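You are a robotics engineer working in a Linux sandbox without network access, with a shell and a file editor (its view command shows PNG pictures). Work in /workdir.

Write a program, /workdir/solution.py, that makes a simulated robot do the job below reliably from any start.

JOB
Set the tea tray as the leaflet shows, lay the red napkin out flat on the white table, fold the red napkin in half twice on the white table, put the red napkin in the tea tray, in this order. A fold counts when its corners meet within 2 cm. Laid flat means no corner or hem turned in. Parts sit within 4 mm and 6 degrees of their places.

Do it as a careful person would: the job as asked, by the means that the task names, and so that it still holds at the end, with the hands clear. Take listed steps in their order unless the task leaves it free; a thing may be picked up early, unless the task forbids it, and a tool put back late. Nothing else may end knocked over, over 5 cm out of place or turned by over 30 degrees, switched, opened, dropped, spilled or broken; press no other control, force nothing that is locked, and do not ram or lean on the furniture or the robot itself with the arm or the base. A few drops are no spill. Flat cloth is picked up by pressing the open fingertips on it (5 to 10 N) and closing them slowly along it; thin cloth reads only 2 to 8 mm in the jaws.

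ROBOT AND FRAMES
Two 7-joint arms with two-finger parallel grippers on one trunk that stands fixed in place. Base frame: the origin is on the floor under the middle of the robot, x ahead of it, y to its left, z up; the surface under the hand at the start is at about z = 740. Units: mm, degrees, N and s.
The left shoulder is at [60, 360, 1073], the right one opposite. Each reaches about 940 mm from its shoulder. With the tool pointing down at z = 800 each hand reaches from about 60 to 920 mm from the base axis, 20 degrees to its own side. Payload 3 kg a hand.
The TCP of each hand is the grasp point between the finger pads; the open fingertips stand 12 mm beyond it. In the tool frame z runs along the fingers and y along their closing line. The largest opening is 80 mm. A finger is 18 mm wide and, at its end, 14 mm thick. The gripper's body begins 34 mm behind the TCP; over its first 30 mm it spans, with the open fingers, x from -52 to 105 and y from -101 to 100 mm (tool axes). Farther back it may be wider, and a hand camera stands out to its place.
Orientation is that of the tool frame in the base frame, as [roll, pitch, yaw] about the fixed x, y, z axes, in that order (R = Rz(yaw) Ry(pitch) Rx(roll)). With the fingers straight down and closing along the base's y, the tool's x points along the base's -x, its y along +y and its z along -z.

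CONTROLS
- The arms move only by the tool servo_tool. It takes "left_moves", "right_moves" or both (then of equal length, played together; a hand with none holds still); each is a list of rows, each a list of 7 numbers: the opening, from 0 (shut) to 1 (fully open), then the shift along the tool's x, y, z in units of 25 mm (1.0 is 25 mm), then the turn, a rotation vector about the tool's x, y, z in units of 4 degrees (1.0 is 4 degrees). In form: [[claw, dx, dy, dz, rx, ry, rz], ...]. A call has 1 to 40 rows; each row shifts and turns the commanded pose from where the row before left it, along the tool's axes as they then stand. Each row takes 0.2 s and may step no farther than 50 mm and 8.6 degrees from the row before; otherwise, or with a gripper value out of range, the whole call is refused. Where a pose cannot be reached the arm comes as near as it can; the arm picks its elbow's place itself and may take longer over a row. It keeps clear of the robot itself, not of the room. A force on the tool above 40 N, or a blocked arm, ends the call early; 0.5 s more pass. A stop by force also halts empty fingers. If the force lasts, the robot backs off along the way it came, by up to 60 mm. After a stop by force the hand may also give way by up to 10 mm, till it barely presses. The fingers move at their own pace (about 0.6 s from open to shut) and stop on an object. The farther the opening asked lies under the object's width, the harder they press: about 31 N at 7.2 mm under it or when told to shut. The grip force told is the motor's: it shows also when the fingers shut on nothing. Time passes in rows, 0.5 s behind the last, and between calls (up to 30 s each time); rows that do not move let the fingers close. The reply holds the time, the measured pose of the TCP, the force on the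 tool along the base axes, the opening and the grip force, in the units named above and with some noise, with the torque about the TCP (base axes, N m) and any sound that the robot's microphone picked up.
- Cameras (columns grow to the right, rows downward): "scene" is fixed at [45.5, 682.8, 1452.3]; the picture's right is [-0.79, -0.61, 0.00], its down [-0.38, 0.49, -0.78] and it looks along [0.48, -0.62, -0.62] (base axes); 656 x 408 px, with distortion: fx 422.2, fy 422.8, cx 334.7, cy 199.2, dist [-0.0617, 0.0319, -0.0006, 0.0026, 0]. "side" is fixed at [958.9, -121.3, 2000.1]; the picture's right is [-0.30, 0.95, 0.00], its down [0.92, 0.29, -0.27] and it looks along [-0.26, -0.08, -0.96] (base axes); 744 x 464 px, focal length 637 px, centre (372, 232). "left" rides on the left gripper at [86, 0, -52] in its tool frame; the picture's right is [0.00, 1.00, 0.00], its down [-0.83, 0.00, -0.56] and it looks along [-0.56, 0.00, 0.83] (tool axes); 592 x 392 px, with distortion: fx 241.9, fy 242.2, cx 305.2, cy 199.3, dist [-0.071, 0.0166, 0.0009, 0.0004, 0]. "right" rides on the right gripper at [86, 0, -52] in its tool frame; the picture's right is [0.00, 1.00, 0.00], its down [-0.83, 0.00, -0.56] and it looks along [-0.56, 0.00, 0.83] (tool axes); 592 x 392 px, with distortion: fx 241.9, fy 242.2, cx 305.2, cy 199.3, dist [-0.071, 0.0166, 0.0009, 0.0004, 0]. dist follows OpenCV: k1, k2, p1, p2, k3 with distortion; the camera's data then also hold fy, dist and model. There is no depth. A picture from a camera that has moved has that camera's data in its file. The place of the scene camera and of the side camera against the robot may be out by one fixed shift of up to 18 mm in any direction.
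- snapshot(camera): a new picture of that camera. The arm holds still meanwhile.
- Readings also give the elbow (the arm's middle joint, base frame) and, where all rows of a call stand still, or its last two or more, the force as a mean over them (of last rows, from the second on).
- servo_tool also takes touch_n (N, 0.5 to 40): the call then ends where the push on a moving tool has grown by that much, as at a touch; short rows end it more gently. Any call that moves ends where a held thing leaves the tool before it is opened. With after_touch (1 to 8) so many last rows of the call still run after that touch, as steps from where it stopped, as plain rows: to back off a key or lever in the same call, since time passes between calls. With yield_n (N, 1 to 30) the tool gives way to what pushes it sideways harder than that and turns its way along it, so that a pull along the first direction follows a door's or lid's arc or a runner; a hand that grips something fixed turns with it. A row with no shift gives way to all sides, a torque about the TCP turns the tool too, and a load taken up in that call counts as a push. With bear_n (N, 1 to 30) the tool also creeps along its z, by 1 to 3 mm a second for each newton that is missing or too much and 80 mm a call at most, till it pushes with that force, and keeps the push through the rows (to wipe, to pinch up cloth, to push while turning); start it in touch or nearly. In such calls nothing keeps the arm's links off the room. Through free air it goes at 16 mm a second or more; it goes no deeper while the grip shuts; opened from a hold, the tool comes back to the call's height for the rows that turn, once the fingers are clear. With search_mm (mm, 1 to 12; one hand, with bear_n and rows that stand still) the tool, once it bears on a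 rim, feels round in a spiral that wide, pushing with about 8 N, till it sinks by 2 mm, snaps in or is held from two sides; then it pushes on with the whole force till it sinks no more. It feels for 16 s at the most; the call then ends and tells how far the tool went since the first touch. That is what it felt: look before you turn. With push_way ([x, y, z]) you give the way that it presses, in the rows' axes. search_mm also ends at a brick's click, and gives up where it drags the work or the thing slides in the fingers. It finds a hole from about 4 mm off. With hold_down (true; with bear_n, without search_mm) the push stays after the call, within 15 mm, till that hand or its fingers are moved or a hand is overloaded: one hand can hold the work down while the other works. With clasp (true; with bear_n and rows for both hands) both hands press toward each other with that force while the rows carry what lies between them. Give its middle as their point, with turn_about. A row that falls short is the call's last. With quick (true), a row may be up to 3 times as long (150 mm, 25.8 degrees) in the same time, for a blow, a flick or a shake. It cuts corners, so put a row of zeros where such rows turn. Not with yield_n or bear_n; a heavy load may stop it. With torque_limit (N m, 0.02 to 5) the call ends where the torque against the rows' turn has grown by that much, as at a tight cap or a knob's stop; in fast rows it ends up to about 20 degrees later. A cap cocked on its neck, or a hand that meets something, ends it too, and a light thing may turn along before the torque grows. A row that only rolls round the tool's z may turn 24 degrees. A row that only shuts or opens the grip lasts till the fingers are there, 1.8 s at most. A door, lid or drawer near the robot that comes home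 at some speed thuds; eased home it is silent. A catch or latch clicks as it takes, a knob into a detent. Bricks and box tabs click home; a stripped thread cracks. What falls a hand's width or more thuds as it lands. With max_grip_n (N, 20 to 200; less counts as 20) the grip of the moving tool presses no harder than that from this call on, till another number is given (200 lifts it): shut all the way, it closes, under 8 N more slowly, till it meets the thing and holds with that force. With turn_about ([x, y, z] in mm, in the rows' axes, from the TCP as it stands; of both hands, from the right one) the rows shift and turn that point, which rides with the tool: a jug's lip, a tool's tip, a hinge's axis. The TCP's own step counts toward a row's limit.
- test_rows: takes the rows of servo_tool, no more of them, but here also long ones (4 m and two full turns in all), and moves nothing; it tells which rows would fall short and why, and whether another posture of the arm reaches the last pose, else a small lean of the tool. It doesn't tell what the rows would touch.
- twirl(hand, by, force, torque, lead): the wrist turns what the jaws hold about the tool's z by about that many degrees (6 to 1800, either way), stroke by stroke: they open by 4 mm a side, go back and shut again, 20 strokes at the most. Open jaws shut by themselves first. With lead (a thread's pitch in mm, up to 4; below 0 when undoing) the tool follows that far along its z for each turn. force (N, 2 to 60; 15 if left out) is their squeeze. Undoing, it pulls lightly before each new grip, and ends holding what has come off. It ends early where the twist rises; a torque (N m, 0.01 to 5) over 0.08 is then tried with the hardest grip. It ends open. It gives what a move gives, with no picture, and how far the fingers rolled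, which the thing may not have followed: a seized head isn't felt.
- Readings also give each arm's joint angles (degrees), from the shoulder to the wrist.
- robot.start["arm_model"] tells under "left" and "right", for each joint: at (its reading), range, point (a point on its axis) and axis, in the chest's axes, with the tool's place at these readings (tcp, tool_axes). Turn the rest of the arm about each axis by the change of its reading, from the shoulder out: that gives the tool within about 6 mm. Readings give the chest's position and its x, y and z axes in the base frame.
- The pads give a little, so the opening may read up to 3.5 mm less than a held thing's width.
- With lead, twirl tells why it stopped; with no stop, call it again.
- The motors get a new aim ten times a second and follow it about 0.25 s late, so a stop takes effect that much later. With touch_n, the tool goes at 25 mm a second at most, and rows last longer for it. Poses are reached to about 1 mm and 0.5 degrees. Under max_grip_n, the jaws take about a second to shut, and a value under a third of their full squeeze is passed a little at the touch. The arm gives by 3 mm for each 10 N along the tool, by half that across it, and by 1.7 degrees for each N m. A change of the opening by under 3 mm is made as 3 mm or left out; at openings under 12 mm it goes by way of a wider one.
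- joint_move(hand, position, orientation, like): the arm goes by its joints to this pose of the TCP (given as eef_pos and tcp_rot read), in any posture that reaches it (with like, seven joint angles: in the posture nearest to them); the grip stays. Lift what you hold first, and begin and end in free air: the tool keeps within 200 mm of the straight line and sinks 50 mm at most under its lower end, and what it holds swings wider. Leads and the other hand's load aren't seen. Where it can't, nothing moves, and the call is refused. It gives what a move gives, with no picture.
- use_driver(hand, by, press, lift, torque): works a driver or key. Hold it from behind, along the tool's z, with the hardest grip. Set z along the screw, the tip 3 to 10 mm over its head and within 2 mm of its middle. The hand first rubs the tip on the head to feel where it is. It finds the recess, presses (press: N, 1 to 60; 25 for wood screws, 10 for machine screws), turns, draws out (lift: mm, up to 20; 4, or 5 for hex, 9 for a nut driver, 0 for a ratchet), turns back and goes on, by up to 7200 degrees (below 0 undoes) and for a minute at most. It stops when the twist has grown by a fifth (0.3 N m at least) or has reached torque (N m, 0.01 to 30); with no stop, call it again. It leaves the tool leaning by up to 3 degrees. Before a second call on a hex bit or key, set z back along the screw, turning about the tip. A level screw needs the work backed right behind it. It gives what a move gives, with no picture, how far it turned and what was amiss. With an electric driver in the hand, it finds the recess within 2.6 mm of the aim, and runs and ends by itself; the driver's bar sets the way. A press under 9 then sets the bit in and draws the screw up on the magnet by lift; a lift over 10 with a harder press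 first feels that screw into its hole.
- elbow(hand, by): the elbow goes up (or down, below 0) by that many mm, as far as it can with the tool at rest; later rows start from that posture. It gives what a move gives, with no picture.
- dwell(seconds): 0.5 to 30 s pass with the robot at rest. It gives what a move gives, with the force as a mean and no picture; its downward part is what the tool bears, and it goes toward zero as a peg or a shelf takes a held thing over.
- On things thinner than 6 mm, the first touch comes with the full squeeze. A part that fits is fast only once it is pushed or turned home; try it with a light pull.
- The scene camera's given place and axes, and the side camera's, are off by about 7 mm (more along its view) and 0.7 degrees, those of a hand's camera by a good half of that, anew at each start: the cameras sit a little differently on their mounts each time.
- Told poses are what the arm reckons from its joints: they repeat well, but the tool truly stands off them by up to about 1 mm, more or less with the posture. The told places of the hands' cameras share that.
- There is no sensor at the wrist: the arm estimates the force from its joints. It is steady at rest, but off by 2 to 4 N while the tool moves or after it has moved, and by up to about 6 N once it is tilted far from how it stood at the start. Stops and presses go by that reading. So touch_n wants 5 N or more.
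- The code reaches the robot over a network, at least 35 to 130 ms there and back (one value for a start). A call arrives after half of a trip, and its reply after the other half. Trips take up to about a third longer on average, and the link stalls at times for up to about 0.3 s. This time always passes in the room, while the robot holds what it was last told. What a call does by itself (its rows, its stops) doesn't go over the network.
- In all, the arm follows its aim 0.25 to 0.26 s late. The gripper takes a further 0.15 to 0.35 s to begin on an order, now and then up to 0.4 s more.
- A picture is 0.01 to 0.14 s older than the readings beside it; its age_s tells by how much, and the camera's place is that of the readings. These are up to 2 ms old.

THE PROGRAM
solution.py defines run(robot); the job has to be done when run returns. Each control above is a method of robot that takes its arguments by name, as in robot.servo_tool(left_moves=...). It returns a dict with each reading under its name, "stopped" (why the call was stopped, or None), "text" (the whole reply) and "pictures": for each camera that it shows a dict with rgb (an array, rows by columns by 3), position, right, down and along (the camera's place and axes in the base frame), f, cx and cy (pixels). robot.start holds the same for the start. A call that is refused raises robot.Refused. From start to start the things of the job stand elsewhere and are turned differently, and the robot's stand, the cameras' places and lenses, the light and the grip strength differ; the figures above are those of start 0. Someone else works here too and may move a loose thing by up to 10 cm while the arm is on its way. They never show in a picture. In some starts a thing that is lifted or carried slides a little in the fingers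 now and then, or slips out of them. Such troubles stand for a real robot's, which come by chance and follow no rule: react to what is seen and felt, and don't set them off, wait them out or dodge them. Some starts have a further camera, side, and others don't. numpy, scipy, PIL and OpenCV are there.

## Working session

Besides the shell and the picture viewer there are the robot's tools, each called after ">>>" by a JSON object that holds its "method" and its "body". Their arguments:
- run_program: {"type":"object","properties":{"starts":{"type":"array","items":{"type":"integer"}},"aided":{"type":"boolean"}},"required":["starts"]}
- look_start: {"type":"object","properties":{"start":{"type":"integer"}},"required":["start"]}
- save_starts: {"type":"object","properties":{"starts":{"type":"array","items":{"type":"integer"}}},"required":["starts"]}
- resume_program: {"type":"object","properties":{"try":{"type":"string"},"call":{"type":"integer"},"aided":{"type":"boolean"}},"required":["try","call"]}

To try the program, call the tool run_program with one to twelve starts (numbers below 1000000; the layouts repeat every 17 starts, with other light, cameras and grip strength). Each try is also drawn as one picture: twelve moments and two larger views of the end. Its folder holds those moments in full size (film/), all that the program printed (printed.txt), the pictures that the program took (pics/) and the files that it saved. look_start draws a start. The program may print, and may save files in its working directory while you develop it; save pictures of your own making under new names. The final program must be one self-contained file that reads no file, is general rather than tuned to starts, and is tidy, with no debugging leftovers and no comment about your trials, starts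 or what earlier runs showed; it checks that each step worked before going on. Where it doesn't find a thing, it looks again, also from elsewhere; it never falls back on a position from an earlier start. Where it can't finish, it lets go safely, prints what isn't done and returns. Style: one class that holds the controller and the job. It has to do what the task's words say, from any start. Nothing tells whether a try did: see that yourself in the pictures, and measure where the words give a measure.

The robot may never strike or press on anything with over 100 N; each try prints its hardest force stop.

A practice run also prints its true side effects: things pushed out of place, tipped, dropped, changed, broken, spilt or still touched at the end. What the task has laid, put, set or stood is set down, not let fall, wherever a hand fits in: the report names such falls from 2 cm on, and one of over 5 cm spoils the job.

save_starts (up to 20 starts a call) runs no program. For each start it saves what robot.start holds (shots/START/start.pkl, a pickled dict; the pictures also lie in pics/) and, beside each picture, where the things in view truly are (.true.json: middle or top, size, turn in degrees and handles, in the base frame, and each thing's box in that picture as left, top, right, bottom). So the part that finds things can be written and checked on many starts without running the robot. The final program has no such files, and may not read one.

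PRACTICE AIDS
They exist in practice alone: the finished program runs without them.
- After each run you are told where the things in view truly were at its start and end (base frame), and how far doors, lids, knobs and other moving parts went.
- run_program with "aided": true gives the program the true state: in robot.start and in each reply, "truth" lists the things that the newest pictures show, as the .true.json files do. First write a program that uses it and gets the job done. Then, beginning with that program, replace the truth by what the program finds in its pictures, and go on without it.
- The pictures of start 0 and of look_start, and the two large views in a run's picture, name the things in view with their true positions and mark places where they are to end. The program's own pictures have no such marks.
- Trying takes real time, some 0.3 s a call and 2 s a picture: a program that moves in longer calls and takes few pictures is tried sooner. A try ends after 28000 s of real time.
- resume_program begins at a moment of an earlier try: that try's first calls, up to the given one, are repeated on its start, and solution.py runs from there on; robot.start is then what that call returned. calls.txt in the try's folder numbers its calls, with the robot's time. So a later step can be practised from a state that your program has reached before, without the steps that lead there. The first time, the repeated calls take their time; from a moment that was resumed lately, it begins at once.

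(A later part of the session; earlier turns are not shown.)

>>> {"method": "run_program", "body": {"starts": [217,218,219,220,221,222,223,224,225,226,227,228], "aided": true}}

```text
start 217: the program ran to its end; ended at 513 s after 249 calls; force stops 0; side effects: none; picture: runs/094_start217/film.png
truly, at the start (base frame, mm): tea glass middle [483.0, 23.0, 784.0], turned 166.0 degrees; tea infuser middle [520.0, -437.0, 776.0], turned -164.0 degrees; sugar pot middle [536.0, -322.0, 768.0], turned 90.0 degrees; sugar pot lid middle [519.0, -148.0, 756.0], turned 93.0 degrees; milk jug middle [498.0, -230.0, 774.0], turned 91.0 degrees; red napkin middle [716.0, 169.0, 744.0], its own corners [[741.0, 126.0, 741.0], [888.0, 288.0, 741.0], [674.0, 153.0, 741.0], [541.0, 59.0, 741.0]], 71% lying open; white table top [775.0, -167.0, 740.0], turned 90.0 degrees; tea tray top [725.0, -212.0, 747.0], turned -90.0 degrees; tea tray middle [725.0, -260.0, 750.0], turned -90.0 degrees; pizza box lid flap middle [658.0, 490.0, 741.0], turned to 0.0 degrees (shut 90.0, open 0.0)
truly, at the end (base frame, mm): tea glass middle [814.0, -390.0, 791.0], turned 165.0 degrees; tea infuser middle [814.0, -389.0, 811.0], turned -164.0 degrees; sugar pot middle [727.0, -390.0, 775.0], turned 30.0 degrees; sugar pot lid middle [727.0, -390.0, 811.0], turned -163.0 degrees; milk jug middle [639.0, -390.0, 781.0], turned 90.0 degrees; red napkin middle [709.0, -193.0, 750.0], its own corners [[639.0, -118.0, 748.0], [637.0, -115.0, 749.0], [639.0, -123.0, 752.0], [640.0, -124.0, 748.0]], 26% lying open; white table top [775.0, -167.0, 740.0], turned 90.0 degrees; tea tray top [725.0, -212.0, 747.0], turned -90.0 degrees; pizza box right lid wing middle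 [540.0, 609.0, 741.0], turned to 0.0 degrees (shut 90.0, open 0.0); pizza box right back ear middle [531.0, 740.0, 741.0], turned to 0.0 degrees (shut 90.0, open 0.0); pizza box right side middle [530.0, 872.0, 741.0], turned to 0.0 degrees (shut 90.0, open 0.0); pizza box lid middle [658.0, 613.0, 741.0], turned to 0.0 degrees (shut 90.0, open 0.0); pizza box back wall middle [658.0, 740.0, 741.0], turned to -0.0 degrees (shut 90.0, open 0.0); pizza box lid flap middle [658.0, 490.0, 741.0], turned to 0.0 degrees (shut 90.0, open 0.0)
truly, parts that move: pizza box lid flap turns from 90 (shut) to 0 (open) degrees: 0 at the start, 0 to 0 on the way, 0 at the end; pizza box right lid wing turns from 90 (shut) to 0 (open) degrees: 0 at the start, 0 to 0 on the way, 0 at the end; pizza box right back ear turns from 90 (shut) to 0 (open) degrees: 0 at the start, 0 to 0 on the way, 0 at the end; pizza box right side turns from 90 (shut) to 0 (open) degrees: 0 at the start, 0 to 0 on the way, 0 at the end; pizza box lid turns from 90 (shut) to 0 (open) degrees: 0 at the start, 0 to 0 on the way, 0 at the end; pizza box back wall turns from 90 (shut) to 0 (open) degrees: -0 at the start, -0 to -0 on the way, -0 at the end; pizza box left lid wing turns from 90 (shut) to 0 (open) degrees: 0 at the start, 0 to 0 on the way, 0 at the end

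start 218: the program ran to its end; ended at 516 s after 251 calls; force stops 0; side effects: none; picture: runs/094_start218/film.png
truly, at the start (base frame, mm): tea glass middle [481.0, 67.0, 784.0], turned -71.0 degrees; tea infuser middle [461.0, -375.0, 776.0], turned 50.0 degrees; sugar pot middle [489.0, -244.0, 768.0], turned -4.0 degrees; sugar pot lid middle [465.0, -39.0, 756.0], turned 179.0 degrees; milk jug middle [492.0, -153.0, 774.0], turned -2.0 degrees; red napkin middle [674.0, 262.0, 744.0], its own corners [[701.0, 220.0, 741.0], [841.0, 389.0, 741.0], [633.0, 244.0, 741.0], [504.0, 146.0, 741.0]], 70% lying open; white table top [725.0, -67.0, 740.0], turned 90.0 degrees; tea tray top [675.0, -112.0, 747.0], turned -90.0 degrees; tea tray middle [675.0, -160.0, 750.0], turned -90.0 degrees
truly, at the end (base frame, mm): tea glass middle [761.0, -289.0, 791.0], turned -71.0 degrees; tea infuser middle [762.0, -289.0, 811.0], turned 50.0 degrees; sugar pot middle [675.0, -289.0, 775.0], turned -50.0 degrees; sugar pot lid middle [675.0, -289.0, 811.0], turned -136.0 degrees; milk jug middle [589.0, -288.0, 781.0], turned -1.0 degrees; red napkin middle [658.0, -89.0, 750.0], its own corners [[585.0, -12.0, 749.0], [584.0, -12.0, 750.0], [585.0, -20.0, 751.0], [589.0, -19.0, 748.0]], 26% lying open; white table top [725.0, -67.0, 740.0], turned 90.0 degrees; tea tray top [675.0, -112.0, 747.0], turned -90.0 degrees; pizza box right lid wing middle [490.0, 709.0, 741.0], turned to 0.0 degrees (shut 90.0, open 0.0); pizza box lid flap middle [608.0, 590.0, 741.0], turned to 0.0 degrees (shut 90.0, open 0.0); pizza box lid middle [608.0, 713.0, 741.0], turned to 0.0 degrees (shut 90.0, open 0.0)
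truly, parts that move: pizza box right lid wing turns from 90 (shut) to 0 (open) degrees: 0 at the start, 0 to 0 on the way, 0 at the end; pizza box lid flap turns from 90 (shut) to 0 (open) degrees: 0 at the start, 0 to 0 on the way, 0 at the end; pizza box lid turns from 90 (shut) to 0 (open) degrees: 0 at the start, 0 to 0 on the way, 0 at the end; pizza box right back ear turns from 90 (shut) to 0 (open) degrees: 0 at the start, 0 to 0 on the way, 0 at the end; pizza box back wall turns from 90 (shut) to 0 (open) degrees: -0 at the start, -0 to -0 on the way, -0 at the end; pizza box left lid wing turns from 90 (shut) to 0 (open) degrees: 0 at the start, 0 to 0 on the way, 0 at the end; pizza box left back ear turns from 90 (shut) to 0 (open) degrees: 0 at the start, 0 to 0 on the way, 0 at the end

start 219: the program ran to its end; ended at 497 s after 241 calls; force stops 0; side effects: none; picture: runs/094_start219/film.png
truly, at the start (base frame, mm): tea glass middle [387.0, 93.0, 784.0], turned 110.0 degrees; tea infuser middle [482.0, -530.0, 776.0], turned -104.0 degrees; sugar pot middle [420.0, -278.0, 768.0], turned 53.0 degrees; sugar pot lid middle [415.0, -66.0, 756.0], turned 69.0 degrees; milk jug middle [424.0, -181.0, 774.0], turned 98.0 degrees; red napkin middle [605.0, 247.0, 744.0], its own corners [[632.0, 204.0, 741.0], [772.0, 373.0, 741.0], [563.0, 229.0, 741.0], [435.0, 131.0, 741.0]], 71% lying open; white table top [675.0, -117.0, 740.0], turned 90.0 degrees; tea tray top [625.0, -162.0, 747.0], turned -90.0 degrees; tea tray middle [625.0, -210.0, 750.0], turned -90.0 degrees
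truly, at the end (base frame, mm): tea glass middle [713.0, -339.0, 791.0], turned 110.0 degrees; tea infuser middle [713.0, -339.0, 811.0], turned -102.0 degrees; sugar pot middle [624.0, -340.0, 775.0], turned 8.0 degrees; sugar pot lid middle [623.0, -339.0, 811.0], turned 129.0 degrees; milk jug middle [539.0, -339.0, 781.0], turned 107.0 degrees; red napkin middle [608.0, -146.0, 749.0], its own corners [[541.0, -61.0, 749.0], [541.0, -62.0, 750.0], [542.0, -72.0, 755.0], [545.0, -71.0, 748.0]], 26% lying open; white table top [675.0, -117.0, 740.0], turned 90.0 degrees; tea tray top [625.0, -162.0, 747.0], turned -90.0 degrees; pizza box right lid wing middle [440.0, 659.0, 741.0], turned to 0.0 degrees (shut 90.0, open 0.0); pizza box right back ear middle [431.0, 790.0, 741.0], turned to 0.0 degrees (shut 90.0, open 0.0); pizza box lid middle [558.0, 663.0, 741.0], turned to 0.0 degrees (shut 90.0, open 0.0); pizza box lid flap middle [558.0, 540.0, 741.0], turned to 0.0 degrees (shut 90.0, open 0.0); pizza box back wall middle [558.0, 790.0, 741.0], turned to -0.0 degrees (shut 90.0, open 0.0); pizza box left lid wing middle [675.0, 659.0, 741.0], turned to 0.0 degrees (shut 90.0, open 0.0)
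truly, parts that move: pizza box right lid wing turns from 90 (shut) to 0 (open) degrees: 0 at the start, 0 to 0 on the way, 0 at the end; pizza box right back ear turns from 90 (shut) to 0 (open) degrees: 0 at the start, 0 to 0 on the way, 0 at the end; pizza box lid turns from 90 (shut) to 0 (open) degrees: 0 at the start, 0 to 0 on the way, 0 at the end; pizza box lid flap turns from 90 (shut) to 0 (open) degrees: 0 at the start, 0 to 0 on the way, 0 at the end; pizza box back wall turns from 90 (shut) to 0 (open) degrees: -0 at the start, -0 to -0 on the way, -0 at the end; pizza box left lid wing turns from 90 (shut) to 0 (open) degrees: 0 at the start, 0 to 0 on the way, 0 at the end; pizza box left back ear turns from 90 (shut) to 0 (open) degrees: 0 at the start, 0 to 0 on the way, 0 at the end

start 220: the program ran to its end; ended at 524 s after 246 calls; force stops 0; side effects: none; picture: runs/094_start220/film.png
truly, at the start (base frame, mm): tea glass middle [406.0, 2.0, 784.0], turned 94.0 degrees; tea infuser middle [416.0, -468.0, 776.0], turned -29.0 degrees; sugar pot middle [425.0, -294.0, 768.0], turned 115.0 degrees; sugar pot lid middle [407.0, -94.0, 756.0], turned 47.0 degrees; milk jug middle [382.0, -188.0, 774.0], turned -86.0 degrees; red napkin middle [613.0, 210.0, 744.0], its own corners [[648.0, 173.0, 741.0], [750.0, 368.0, 741.0], [577.0, 184.0, 741.0], [471.0, 61.0, 741.0]], 71% lying open; white table top [675.0, -117.0, 740.0], turned 90.0 degrees; tea tray top [625.0, -162.0, 747.0], turned -90.0 degrees; tea tray middle [625.0, -210.0, 750.0], turned -90.0 degrees; pizza box lid flap middle [558.0, 540.0, 741.0], turned to 0.0 degrees (shut 90.0, open 0.0); leaflet middle [879.0, -206.0, 873.0], turned -92.0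 degrees
truly, at the end (base frame, mm): tea glass middle [712.0, -337.0, 791.0], turned 95.0 degrees; tea infuser middle [713.0, -337.0, 811.0], turned -29.0 degrees; sugar pot middle [626.0, -339.0, 775.0], turned 55.0 degrees; sugar pot lid middle [626.0, -339.0, 811.0], turned 137.0 degrees; milk jug middle [539.0, -340.0, 781.0], turned -86.0 degrees; red napkin middle [611.0, -143.0, 749.0], its own corners [[538.0, -67.0, 748.0], [542.0, -65.0, 749.0], [542.0, -71.0, 751.0], [542.0, -71.0, 748.0]], 27% lying open; white table top [675.0, -117.0, 740.0], turned 90.0 degrees; tea tray top [625.0, -162.0, 747.0], turned -90.0 degrees; pizza box right lid wing middle [440.0, 659.0, 741.0], turned to 0.0 degrees (shut 90.0, open 0.0); pizza box lid middle [558.0, 663.0, 741.0], turned to 0.0 degrees (shut 90.0, open 0.0); pizza box lid flap middle [558.0, 540.0, 741.0], turned to 0.0 degrees (shut 90.0, open 0.0); pizza box back wall middle [558.0, 790.0, 741.0], turned to -0.0 degrees (shut 90.0, open 0.0); pizza box left lid wing middle [675.0, 659.0, 741.0], turned to 0.0 degrees (shut 90.0, open 0.0)
truly, parts that move: pizza box lid flap turns from 90 (shut) to 0 (open) degrees: 0 at the start, 0 to 0 on the way, 0 at the end; pizza box right lid wing turns from 90 (shut) to 0 (open) degrees: 0 at the start, 0 to 0 on the way, 0 at the end; pizza box lid turns from 90 (shut) to 0 (open) degrees: 0 at the start, 0 to 0 on the way, 0 at the end; pizza box left lid wing turns from 90 (shut) to 0 (open) degrees: 0 at the start, 0 to 0 on the way, 0 at the end; pizza box right back ear turns from 90 (shut) to 0 (open) degrees: 0 at the start, 0 to 0 on the way, 0 at the end; pizza box back wall turns from 90 (shut) to 0 (open) degrees: -0 at the start, -0 to -0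 on the way, -0 at the end; pizza box right side turns from 90 (shut) to 0 (open) degrees: 0 at the start, 0 to 0 on the way, 0 at the end; pizza box left back ear turns from 90 (shut) to 0 (open) degrees: 0 at the start, 0 to 0 on the way, 0 at the end

start 221: the program ran to its end; ended at 139 s after 78 calls; force stops 0; side effects: none; picture: runs/094_start221/film.png
truly, at the start (base frame, mm): tea glass middle [531.0, 30.0, 784.0], turned -82.0 degrees; tea infuser middle [610.0, -426.0, 776.0], turned -148.0 degrees; sugar pot middle [525.0, -297.0, 768.0], turned -134.0 degrees; sugar pot lid middle [522.0, -53.0, 756.0], turned 75.0 degrees; milk jug middle [496.0, -150.0, 774.0], turned 91.0 degrees; red napkin middle [694.0, 279.0, 744.0], its own corners [[735.0, 251.0, 741.0], [798.0, 460.0, 741.0], [662.0, 246.0, 741.0], [583.0, 105.0, 741.0]], 70% lying open; white table top [775.0, -67.0, 740.0], turned 90.0 degrees; tea tray top [725.0, -112.0, 747.0], turned -90.0 degrees; tea tray middle [725.0, -160.0, 750.0], turned -90.0 degrees
truly, at the end (base frame, mm): tea glass middle [818.0, -287.0, 791.0], turned -82.0 degrees; tea infuser middle [819.0, -287.0, 811.0], turned -150.0 degrees; sugar pot middle [691.0, -138.0, 775.0], turned -87.0 degrees; sugar pot lid middle [522.0, -53.0, 756.0], turned 75.0 degrees; milk jug middle [496.0, -150.0, 774.0], turned 91.0 degrees; red napkin middle [694.0, 279.0, 744.0], its own corners [[735.0, 251.0, 741.0], [798.0, 460.0, 741.0], [662.0, 246.0, 741.0], [583.0, 105.0, 741.0]], 70% lying open; white table top [775.0, -67.0, 740.0], turned 90.0 degrees; tea tray top [729.0, -109.0, 747.0], turned -90.0 degrees; pizza box right lid wing middle [540.0, 709.0, 741.0], turned to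 0.0 degrees (shut 90.0, open 0.0); pizza box lid flap middle [658.0, 590.0, 741.0], turned to 0.0 degrees (shut 90.0, open 0.0); pizza box lid middle [658.0, 713.0, 741.0], turned to 0.0 degrees (shut 90.0, open 0.0)
truly, parts that move: pizza box right lid wing turns from 90 (shut) to 0 (open) degrees: 0 at the start, 0 to 0 on the way, 0 at the end; pizza box lid flap turns from 90 (shut) to 0 (open) degrees: 0 at the start, 0 to 0 on the way, 0 at the end; pizza box lid turns from 90 (shut) to 0 (open) degrees: 0 at the start, 0 to 0 on the way, 0 at the end

start 222: the program ran to its end; ended at 493 s after 244 calls; force stops 0; side effects: none; picture: runs/094_start222/film.png
truly, at the start (base frame, mm): tea glass middle [505.0, -33.0, 784.0], turned 56.0 degrees; tea infuser middle [534.0, -444.0, 776.0], turned 124.0 degrees; sugar pot middle [532.0, -573.0, 768.0], turned -118.0 degrees; sugar pot lid middle [513.0, -275.0, 756.0], turned -137.0 degrees; milk jug middle [499.0, -177.0, 774.0], turned 156.0 degrees; red napkin middle [755.0, 161.0, 744.0], its own corners [[794.0, 128.0, 741.0], [869.0, 336.0, 741.0], [722.0, 130.0, 741.0], [634.0, -7.0, 741.0]], 71% lying open; white table top [775.0, -167.0, 740.0], turned 90.0 degrees; tea tray top [725.0, -212.0, 747.0], turned -90.0 degrees; tea tray middle [725.0, -260.0, 750.0], turned -90.0 degrees
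truly, at the end (base frame, mm): tea glass middle [812.0, -388.0, 791.0], turned 56.0 degrees; tea infuser middle [812.0, -387.0, 811.0], turned 124.0 degrees; sugar pot middle [724.0, -389.0, 775.0], turned -118.0 degrees; sugar pot lid middle [723.0, -388.0, 811.0], turned 133.0 degrees; milk jug middle [637.0, -390.0, 781.0], turned 155.0 degrees; red napkin middle [706.0, -196.0, 750.0], its own corners [[643.0, -110.0, 749.0], [642.0, -108.0, 750.0], [644.0, -118.0, 751.0], [649.0, -116.0, 748.0]], 27% lying open; white table top [775.0, -167.0, 740.0], turned 90.0 degrees; tea tray top [725.0, -212.0, 747.0], turned -90.0 degrees; pizza box right lid wing middle [540.0, 609.0, 741.0], turned to 0.0 degrees (shut 90.0, open 0.0); pizza box lid middle [658.0, 613.0, 741.0], turned to 0.0 degrees (shut 90.0, open 0.0); pizza box back wall middle [658.0, 740.0, 741.0], turned to -0.0 degrees (shut 90.0, open 0.0); pizza box lid flap middle [658.0, 490.0, 741.0], turned to 0.0 degrees (shut 90.0, open 0.0)
truly, parts that move: pizza box lid turns from 90 (shut) to 0 (open) degrees: 0 at the start, 0 to 0 on the way, 0 at the end; pizza box lid flap turns from 90 (shut) to 0 (open) degrees: 0 at the start, 0 to 0 on the way, 0 at the end; pizza box left lid wing turns from 90 (shut) to 0 (open) degrees: 0 at the start, 0 to 0 on the way, 0 at the end; pizza box right lid wing turns from 90 (shut) to 0 (open) degrees: 0 at the start, 0 to 0 on the way, 0 at the end; pizza box back wall turns from 90 (shut) to 0 (open) degrees: -0 at the start, -0 to -0 on the way, -0 at the end

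start 223: the program ran to its end; ended at 507 s after 251 calls; force stops 0; side effects: none; picture: runs/094_start223/film.png
truly, at the start (base frame, mm): tea glass middle [459.0, -109.0, 784.0], turned 72.0 degrees; tea infuser middle [479.0, -538.0, 776.0], turned -97.0 degrees; sugar pot middle [464.0, -427.0, 768.0], turned -91.0 degrees; sugar pot lid middle [456.0, -192.0, 756.0], turned 86.0 degrees; milk jug middle [457.0, -340.0, 774.0], turned -67.0 degrees; red napkin middle [684.0, 133.0, 744.0], its own corners [[712.0, 90.0, 741.0], [843.0, 268.0, 741.0], [643.0, 113.0, 741.0], [520.0, 8.0, 741.0]], 71% lying open; white table top [725.0, -217.0, 740.0], turned 90.0 degrees; tea tray top [675.0, -262.0, 747.0], turned -90.0 degrees; tea tray middle [675.0, -310.0, 750.0], turned -90.0 degrees
truly, at the end (base frame, mm): tea glass middle [761.0, -439.0, 791.0], turned 73.0 degrees; tea infuser middle [761.0, -438.0, 811.0], turned -98.0 degrees; sugar pot middle [675.0, -440.0, 775.0], turned -136.0 degrees; sugar pot lid middle [676.0, -440.0, 811.0], turned 86.0 degrees; milk jug middle [589.0, -440.0, 781.0], turned -67.0 degrees; red napkin middle [662.0, -243.0, 750.0], its own corners [[588.0, -167.0, 749.0], [588.0, -165.0, 750.0], [589.0, -175.0, 752.0], [593.0, -173.0, 748.0]], 26% lying open; white table top [725.0, -217.0, 740.0], turned 90.0 degrees; tea tray top [675.0, -262.0, 747.0], turned -90.0 degrees; pizza box right back ear middle [481.0, 690.0, 741.0], turned to 0.0 degrees (shut 90.0, open 0.0); pizza box right lid wing middle [490.0, 559.0, 741.0], turned to 0.0 degrees (shut 90.0, open 0.0); pizza box right side middle [481.0, 822.0, 741.0], turned to 0.0 degrees (shut 90.0, open 0.0); pizza box back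 wall middle [608.0, 690.0, 741.0], turned to -0.0 degrees (shut 90.0, open 0.0); pizza box lid middle [608.0, 563.0, 741.0], turned to 0.0 degrees (shut 90.0, open 0.0); pizza box middle [608.0, 822.0, 741.0], turned -180.0 degrees; pizza box lid flap middle [608.0, 440.0, 741.0], turned to 0.0 degrees (shut 90.0, open 0.0); tea tray middle [675.0, -310.0, 750.0], turned -90.0 degrees
truly, parts that move: pizza box right back ear turns from 90 (shut) to 0 (open) degrees: 0 at the start, 0 to 0 on the way, 0 at the end; pizza box right lid wing turns from 90 (shut) to 0 (open) degrees: 0 at the start, 0 to 0 on the way, 0 at the end; pizza box right side turns from 90 (shut) to 0 (open) degrees: 0 at the start, 0 to 0 on the way, 0 at the end; pizza box back wall turns from 90 (shut) to 0 (open) degrees: -0 at the start, -0 to -0 on the way, -0 at the end; pizza box lid turns from 90 (shut) to 0 (open) degrees: 0 at the start, 0 to 0 on the way, 0 at the end; pizza box lid flap turns from 90 (shut) to 0 (open) degrees: 0 at the start, 0 to 0 on the way, 0 at the end; pizza box left lid wing turns from 90 (shut) to 0 (open) degrees: 0 at the start, 0 to 0 on the way, 0 at the end

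start 224: the program ran to its end; ended at 484 s after 236 calls; force stops 0; side effects: none; picture: runs/094_start224/film.png
truly, at the start (base frame, mm): tea glass middle [481.0, -27.0, 784.0], turned -146.0 degrees; tea infuser middle [570.0, -508.0, 776.0], turned 27.0 degrees; sugar pot middle [539.0, -332.0, 768.0], turned 103.0 degrees; sugar pot lid middle [539.0, -120.0, 756.0], turned -78.0 degrees; milk jug middle [511.0, -244.0, 774.0], turned 112.0 degrees; red napkin middle [669.0, 195.0, 744.0], its own corners [[701.0, 156.0, 741.0], [819.0, 341.0, 741.0], [630.0, 172.0, 741.0], [514.0, 59.0, 741.0]], 71% lying open; white table top [775.0, -167.0, 740.0], turned 90.0 degrees; tea tray top [725.0, -212.0, 747.0], turned -90.0 degrees; tea tray middle [725.0, -260.0, 750.0], turned -90.0 degrees
truly, at the end (base frame, mm): tea glass middle [813.0, -390.0, 791.0], turned -146.0 degrees; tea infuser middle [812.0, -390.0, 811.0], turned 30.0 degrees; sugar pot middle [724.0, -390.0, 775.0], turned 44.0 degrees; sugar pot lid middle [723.0, -390.0, 811.0], turned -18.0 degrees; milk jug middle [638.0, -390.0, 781.0], turned 112.0 degrees; red napkin middle [708.0, -194.0, 750.0], its own corners [[639.0, -112.0, 749.0], [642.0, -111.0, 749.0], [642.0, -119.0, 753.0], [643.0, -117.0, 748.0]], 26% lying open; white table top [775.0, -167.0, 740.0], turned 90.0 degrees; tea tray top [725.0, -212.0, 747.0], turned -90.0 degrees; pizza box right lid wing middle [540.0, 609.0, 741.0], turned to 0.0 degrees (shut 90.0, open 0.0); pizza box right back ear middle [531.0, 740.0, 741.0], turned to 0.0 degrees (shut 90.0, open 0.0); pizza box right side middle [530.0, 872.0, 741.0], turned to 0.0 degrees (shut 90.0, open 0.0); pizza box lid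 middle [658.0, 613.0, 741.0], turned to 0.0 degrees (shut 90.0, open 0.0); pizza box back wall middle [658.0, 740.0, 741.0], turned to -0.0 degrees (shut 90.0, open 0.0); pizza box lid flap middle [658.0, 490.0, 741.0], turned to 0.0 degrees (shut 90.0, open 0.0)
truly, parts that move: pizza box right lid wing turns from 90 (shut) to 0 (open) degrees: 0 at the start, 0 to 0 on the way, 0 at the end; pizza box right back ear turns from 90 (shut) to 0 (open) degrees: 0 at the start, 0 to 0 on the way, 0 at the end; pizza box right side turns from 90 (shut) to 0 (open) degrees: 0 at the start, 0 to 0 on the way, 0 at the end; pizza box lid turns from 90 (shut) to 0 (open) degrees: 0 at the start, 0 to 0 on the way, 0 at the end; pizza box back wall turns from 90 (shut) to 0 (open) degrees: -0 at the start, -0 to -0 on the way, -0 at the end; pizza box lid flap turns from 90 (shut) to 0 (open) degrees: 0 at the start, 0 to 0 on the way, 0 at the end; pizza box left lid wing turns from 90 (shut) to 0 (open) degrees: 0 at the start, 0 to 0 on the way, 0 at the end

start 225: the program ran to its end; ended at 554 s after 273 calls; force stops 0; side effects: none; picture: runs/094_start225/film.png
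truly, at the start (base frame, mm): tea glass middle [372.0, -89.0, 784.0], turned 69.0 degrees; tea infuser middle [379.0, -534.0, 776.0], turned -179.0 degrees; sugar pot middle [490.0, -608.0, 768.0], turned -135.0 degrees; sugar pot lid middle [388.0, -200.0, 756.0], turned 163.0 degrees; milk jug middle [329.0, -315.0, 774.0], turned 27.0 degrees; red napkin middle [588.0, 85.0, 744.0], its own corners [[623.0, 48.0, 741.0], [724.0, 243.0, 741.0], [551.0, 58.0, 741.0], [447.0, -65.0, 741.0]], 70% lying open; white table top [625.0, -217.0, 740.0], turned 90.0 degrees; tea tray top [575.0, -262.0, 747.0], turned -90.0 degrees; tea tray middle [575.0, -310.0, 750.0], turned -90.0 degrees; leaflet middle [846.0, -321.0, 873.0], turned -89.0 degrees
truly, at the end (base frame, mm): tea glass middle [662.0, -438.0, 791.0], turned 69.0 degrees; tea infuser middle [662.0, -438.0, 811.0], turned -179.0 degrees; sugar pot middle [574.0, -440.0, 775.0], turned -135.0 degrees; sugar pot lid middle [572.0, -439.0, 811.0], turned 170.0 degrees; milk jug middle [489.0, -439.0, 781.0], turned 26.0 degrees; red napkin middle [557.0, -247.0, 749.0], its own corners [[491.0, -163.0, 749.0], [491.0, -162.0, 750.0], [491.0, -169.0, 751.0], [495.0, -168.0, 748.0]], 26% lying open; white table top [625.0, -217.0, 740.0], turned 90.0 degrees; tea tray top [575.0, -262.0, 747.0], turned -90.0 degrees; pizza box right lid wing middle [390.0, 559.0, 741.0], turned to 0.0 degrees (shut 90.0, open 0.0); pizza box back wall middle [508.0, 690.0, 741.0], turned to -0.0 degrees (shut 90.0, open 0.0); pizza box lid middle [508.0, 563.0, 741.0], turned to 0.0 degrees (shut 90.0, open 0.0); tea tray middle [575.0, -310.0, 750.0], turned -90.0 degrees; pizza box lid flap middle [508.0, 440.0, 741.0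], turned to 0.0 degrees (shut 90.0, open 0.0); pizza box left back ear middle [635.0, 690.0, 741.0], turned to 0.0 degrees (shut 90.0, open 0.0); pizza box left lid wing middle [625.0, 559.0, 741.0], turned to 0.0 degrees (shut 90.0, open 0.0); pizza box left side middle [635.0, 822.0, 741.0], turned to 0.0 degrees (shut 90.0, open 0.0)
truly, parts that move: pizza box right lid wing turns from 90 (shut) to 0 (open) degrees: 0 at the start, 0 to 0 on the way, 0 at the end; pizza box back wall turns from 90 (shut) to 0 (open) degrees: -0 at the start, -0 to -0 on the way, -0 at the end; pizza box lid turns from 90 (shut) to 0 (open) degrees: 0 at the start, 0 to 0 on the way, 0 at the end; pizza box lid flap turns from 90 (shut) to 0 (open) degrees: 0 at the start, 0 to 0 on the way, 0 at the end; pizza box left back ear turns from 90 (shut) to 0 (open) degrees: 0 at the start, 0 to 0 on the way, 0 at the end; pizza box left lid wing turns from 90 (shut) to 0 (open) degrees: 0 at the start, 0 to 0 on the way, 0 at the end; pizza box left side turns from 90 (shut) to 0 (open) degrees: 0 at the start, 0 to 0 on the way, 0 at the end

start 226: the program ran to its end; ended at 499 s after 246 calls; force stops 0; side effects: none; picture: runs/094_start226/film.png
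truly, at the start (base frame, mm): tea glass middle [466.0, -47.0, 784.0], turned -137.0 degrees; tea infuser middle [492.0, -501.0, 776.0], turned -153.0 degrees; sugar pot middle [471.0, -364.0, 768.0], turned -169.0 degrees; sugar pot lid middle [452.0, -154.0, 756.0], turned -41.0 degrees; milk jug middle [461.0, -252.0, 774.0], turned 153.0 degrees; red napkin middle [624.0, 192.0, 744.0], its own corners [[663.0, 162.0, 741.0], [733.0, 370.0, 741.0], [591.0, 160.0, 741.0], [507.0, 21.0, 741.0]], 71% lying open; white table top [725.0, -167.0, 740.0], turned 90.0 degrees; tea tray top [675.0, -212.0, 747.0], turned -90.0 degrees; tea tray middle [675.0, -260.0, 750.0], turned -90.0 degrees; leaflet middle [948.0, -350.0, 873.0], turned -90.0 degrees
truly, at the end (base frame, mm): tea glass middle [761.0, -389.0, 791.0], turned -137.0 degrees; tea infuser middle [762.0, -389.0, 811.0], turned -152.0 degrees; sugar pot middle [676.0, -389.0, 775.0], turned 147.0 degrees; sugar pot lid middle [676.0, -388.0, 811.0], turned 34.0 degrees; milk jug middle [588.0, -389.0, 781.0], turned 153.0 degrees; red napkin middle [659.0, -196.0, 749.0], its own corners [[591.0, -113.0, 748.0], [591.0, -113.0, 750.0], [593.0, -122.0, 753.0], [595.0, -119.0, 748.0]], 26% lying open; white table top [725.0, -167.0, 740.0], turned 90.0 degrees; tea tray top [675.0, -212.0, 747.0], turned -90.0 degrees; pizza box right lid wing middle [490.0, 609.0, 741.0], turned to 0.0 degrees (shut 90.0, open 0.0); pizza box lid middle [608.0, 613.0, 741.0], turned to 0.0 degrees (shut 90.0, open 0.0); pizza box back wall middle [608.0, 740.0, 741.0], turned to -0.0 degrees (shut 90.0, open 0.0); pizza box lid flap middle [608.0, 490.0, 741.0], turned to 0.0 degrees (shut 90.0, open 0.0); pizza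 box middle [608.0, 872.0, 741.0], turned -180.0 degrees
truly, parts that move: pizza box right lid wing turns from 90 (shut) to 0 (open) degrees: 0 at the start, 0 to 0 on the way, 0 at the end; pizza box lid turns from 90 (shut) to 0 (open) degrees: 0 at the start, 0 to 0 on the way, 0 at the end; pizza box lid flap turns from 90 (shut) to 0 (open) degrees: 0 at the start, 0 to 0 on the way, 0 at the end; pizza box right back ear turns from 90 (shut) to 0 (open) degrees: 0 at the start, 0 to 0 on the way, 0 at the end; pizza box back wall turns from 90 (shut) to 0 (open) degrees: -0 at the start, -0 to -0 on the way, -0 at the end; pizza box right side turns from 90 (shut) to 0 (open) degrees: 0 at the start, 0 to 0 on the way, 0 at the end; pizza box left lid wing turns from 90 (shut) to 0 (open) degrees: 0 at the start, 0 to 0 on the way, 0 at the end

start 227: the program ran to its end; ended at 479 s after 236 calls; force stops 0; side effects: none; picture: runs/094_start227/film.png
truly, at the start (base frame, mm): tea glass middle [416.0, 10.0, 784.0], turned 124.0 degrees; tea infuser middle [437.0, -465.0, 776.0], turned 53.0 degrees; sugar pot middle [417.0, -356.0, 768.0], turned 29.0 degrees; sugar pot lid middle [424.0, -104.0, 756.0], turned 105.0 degrees; milk jug middle [437.0, -193.0, 774.0], turned 101.0 degrees; red napkin middle [546.0, 214.0, 744.0], its own corners [[584.0, 180.0, 741.0], [671.0, 381.0, 741.0], [512.0, 185.0, 741.0], [416.0, 53.0, 741.0]], 70% lying open; white table top [675.0, -117.0, 740.0], turned 90.0 degrees; tea tray top [625.0, -162.0, 747.0], turned -90.0 degrees; tea tray middle [625.0, -210.0, 750.0], turned -90.0 degrees; leaflet middle [891.0, -250.0, 873.0], turned -87.0 degrees
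truly, at the end (base frame, mm): tea glass middle [712.0, -339.0, 791.0], turned 124.0 degrees; tea infuser middle [711.0, -340.0, 811.0], turned 53.0 degrees; sugar pot middle [624.0, -339.0, 775.0], turned 28.0 degrees; sugar pot lid middle [622.0, -339.0, 811.0], turned -179.0 degrees; milk jug middle [539.0, -338.0, 781.0], turned 102.0 degrees; red napkin middle [609.0, -146.0, 750.0], its own corners [[540.0, -64.0, 749.0], [538.0, -65.0, 749.0], [540.0, -74.0, 755.0], [546.0, -70.0, 748.0]], 26% lying open; white table top [675.0, -117.0, 740.0], turned 90.0 degrees; tea tray top [625.0, -162.0, 747.0], turned -90.0 degrees; pizza box right lid wing middle [440.0, 659.0, 741.0], turned to 0.0 degrees (shut 90.0, open 0.0); pizza box lid middle [558.0, 663.0, 741.0], turned to 0.0 degrees (shut 90.0, open 0.0); pizza box lid flap middle [558.0, 540.0, 741.0], turned to 0.0 degrees (shut 90.0, open 0.0); pizza box back wall middle [558.0, 790.0, 741.0], turned to -0.0 degrees (shut 90.0, open 0.0); pizza box left lid wing middle [675.0, 659.0, 741.0], turned to 0.0 degrees (shut 90.0, open 0.0)
truly, parts that move: pizza box right lid wing turns from 90 (shut) to 0 (open) degrees: 0 at the start, 0 to 0 on the way, 0 at the end; pizza box lid turns from 90 (shut) to 0 (open) degrees: 0 at the start, 0 to 0 on the way, 0 at the end; pizza box lid flap turns from 90 (shut) to 0 (open) degrees: 0 at the start, 0 to 0 on the way, 0 at the end; pizza box back wall turns from 90 (shut) to 0 (open) degrees: -0 at the start, -0 to -0 on the way, -0 at the end; pizza box left lid wing turns from 90 (shut) to 0 (open) degrees: 0 at the start, 0 to 0 on the way, 0 at the end

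start 228: the program ran to its end; ended at 330 s after 165 calls; force stops 0; side effects: none; picture: runs/094_start228/film.png
truly, at the start (base frame, mm): tea glass middle [322.0, 116.0, 784.0], turned -125.0 degrees; tea infuser middle [422.0, -413.0, 776.0], turned 170.0 degrees; sugar pot middle [342.0, -216.0, 768.0], turned 89.0 degrees; sugar pot lid middle [290.0, 19.0, 756.0], turned -133.0 degrees; milk jug middle [325.0, -80.0, 774.0], turned 97.0 degrees; red napkin middle [442.0, 328.0, 744.0], its own corners [[479.0, 292.0, 741.0], [579.0, 487.0, 741.0], [405.0, 302.0, 741.0], [301.0, 179.0, 741.0]], 70% lying open; white table top [575.0, -17.0, 740.0], turned 90.0 degrees; tea tray top [525.0, -62.0, 747.0], turned -90.0 degrees; leaflet middle [782.0, -232.0, 873.0], turned -88.0 degrees; tea tray middle [525.0, -110.0, 750.0], turned -90.0 degrees
truly, at the end (base frame, mm): tea glass middle [610.0, -239.0, 791.0], turned -126.0 degrees; tea infuser middle [610.0, -239.0, 811.0], turned -161.0 degrees; sugar pot middle [524.0, -239.0, 775.0], turned -1.0 degrees; sugar pot lid middle [522.0, -239.0, 811.0], turned -88.0 degrees; milk jug middle [438.0, -239.0, 781.0], turned 97.0 degrees; red napkin middle [461.0, 298.0, 741.0], its own corners [[610.0, 135.0, 741.0], [622.0, 442.0, 741.0], [309.0, 455.0, 742.0], [308.0, 144.0, 741.0]], 98% lying open; white table top [575.0, -17.0, 740.0], turned 90.0 degrees; tea tray top [525.0, -62.0, 747.0], turned -90.0 degrees; pizza box lid flap middle [458.0, 640.0, 741.0], turned to 0.0 degrees (shut 90.0, open 0.0); pizza box right lid wing middle [340.0, 759.0, 741.0], turned to 0.0 degrees (shut 90.0, open 0.0); pizza box lid middle [458.0, 763.0, 741.0], turned to 0.0 degrees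 (shut 90.0, open 0.0); pizza box left lid wing middle [575.0, 759.0, 741.0], turned to 0.0 degrees (shut 90.0, open 0.0); pizza box back wall middle [458.0, 890.0, 741.0], turned to -0.0 degrees (shut 90.0, open 0.0); pizza box right back ear middle [331.0, 890.0, 741.0], turned to 0.0 degrees (shut 90.0, open 0.0); pizza box left back ear middle [585.0, 890.0, 741.0], turned to 0.0 degrees (shut 90.0, open 0.0)
truly, parts that move: pizza box lid flap turns from 90 (shut) to 0 (open) degrees: 0 at the start, 0 to 0 on the way, 0 at the end; pizza box right lid wing turns from 90 (shut) to 0 (open) degrees: 0 at the start, 0 to 0 on the way, 0 at the end; pizza box lid turns from 90 (shut) to 0 (open) degrees: 0 at the start, 0 to 0 on the way, 0 at the end; pizza box left lid wing turns from 90 (shut) to 0 (open) degrees: 0 at the start, 0 to 0 on the way, 0 at the end; pizza box back wall turns from 90 (shut) to 0 (open) degrees: -0 at the start, -0 to -0 on the way, -0 at the end; pizza box left back ear turns from 90 (shut) to 0 (open) degrees: 0 at the start, 0 to 0 on the way, 0 at the end; pizza box right back ear turns from 90 (shut) to 0 (open) degrees: 0 at the start, 0 to 0 on the way, 0 at the end
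```

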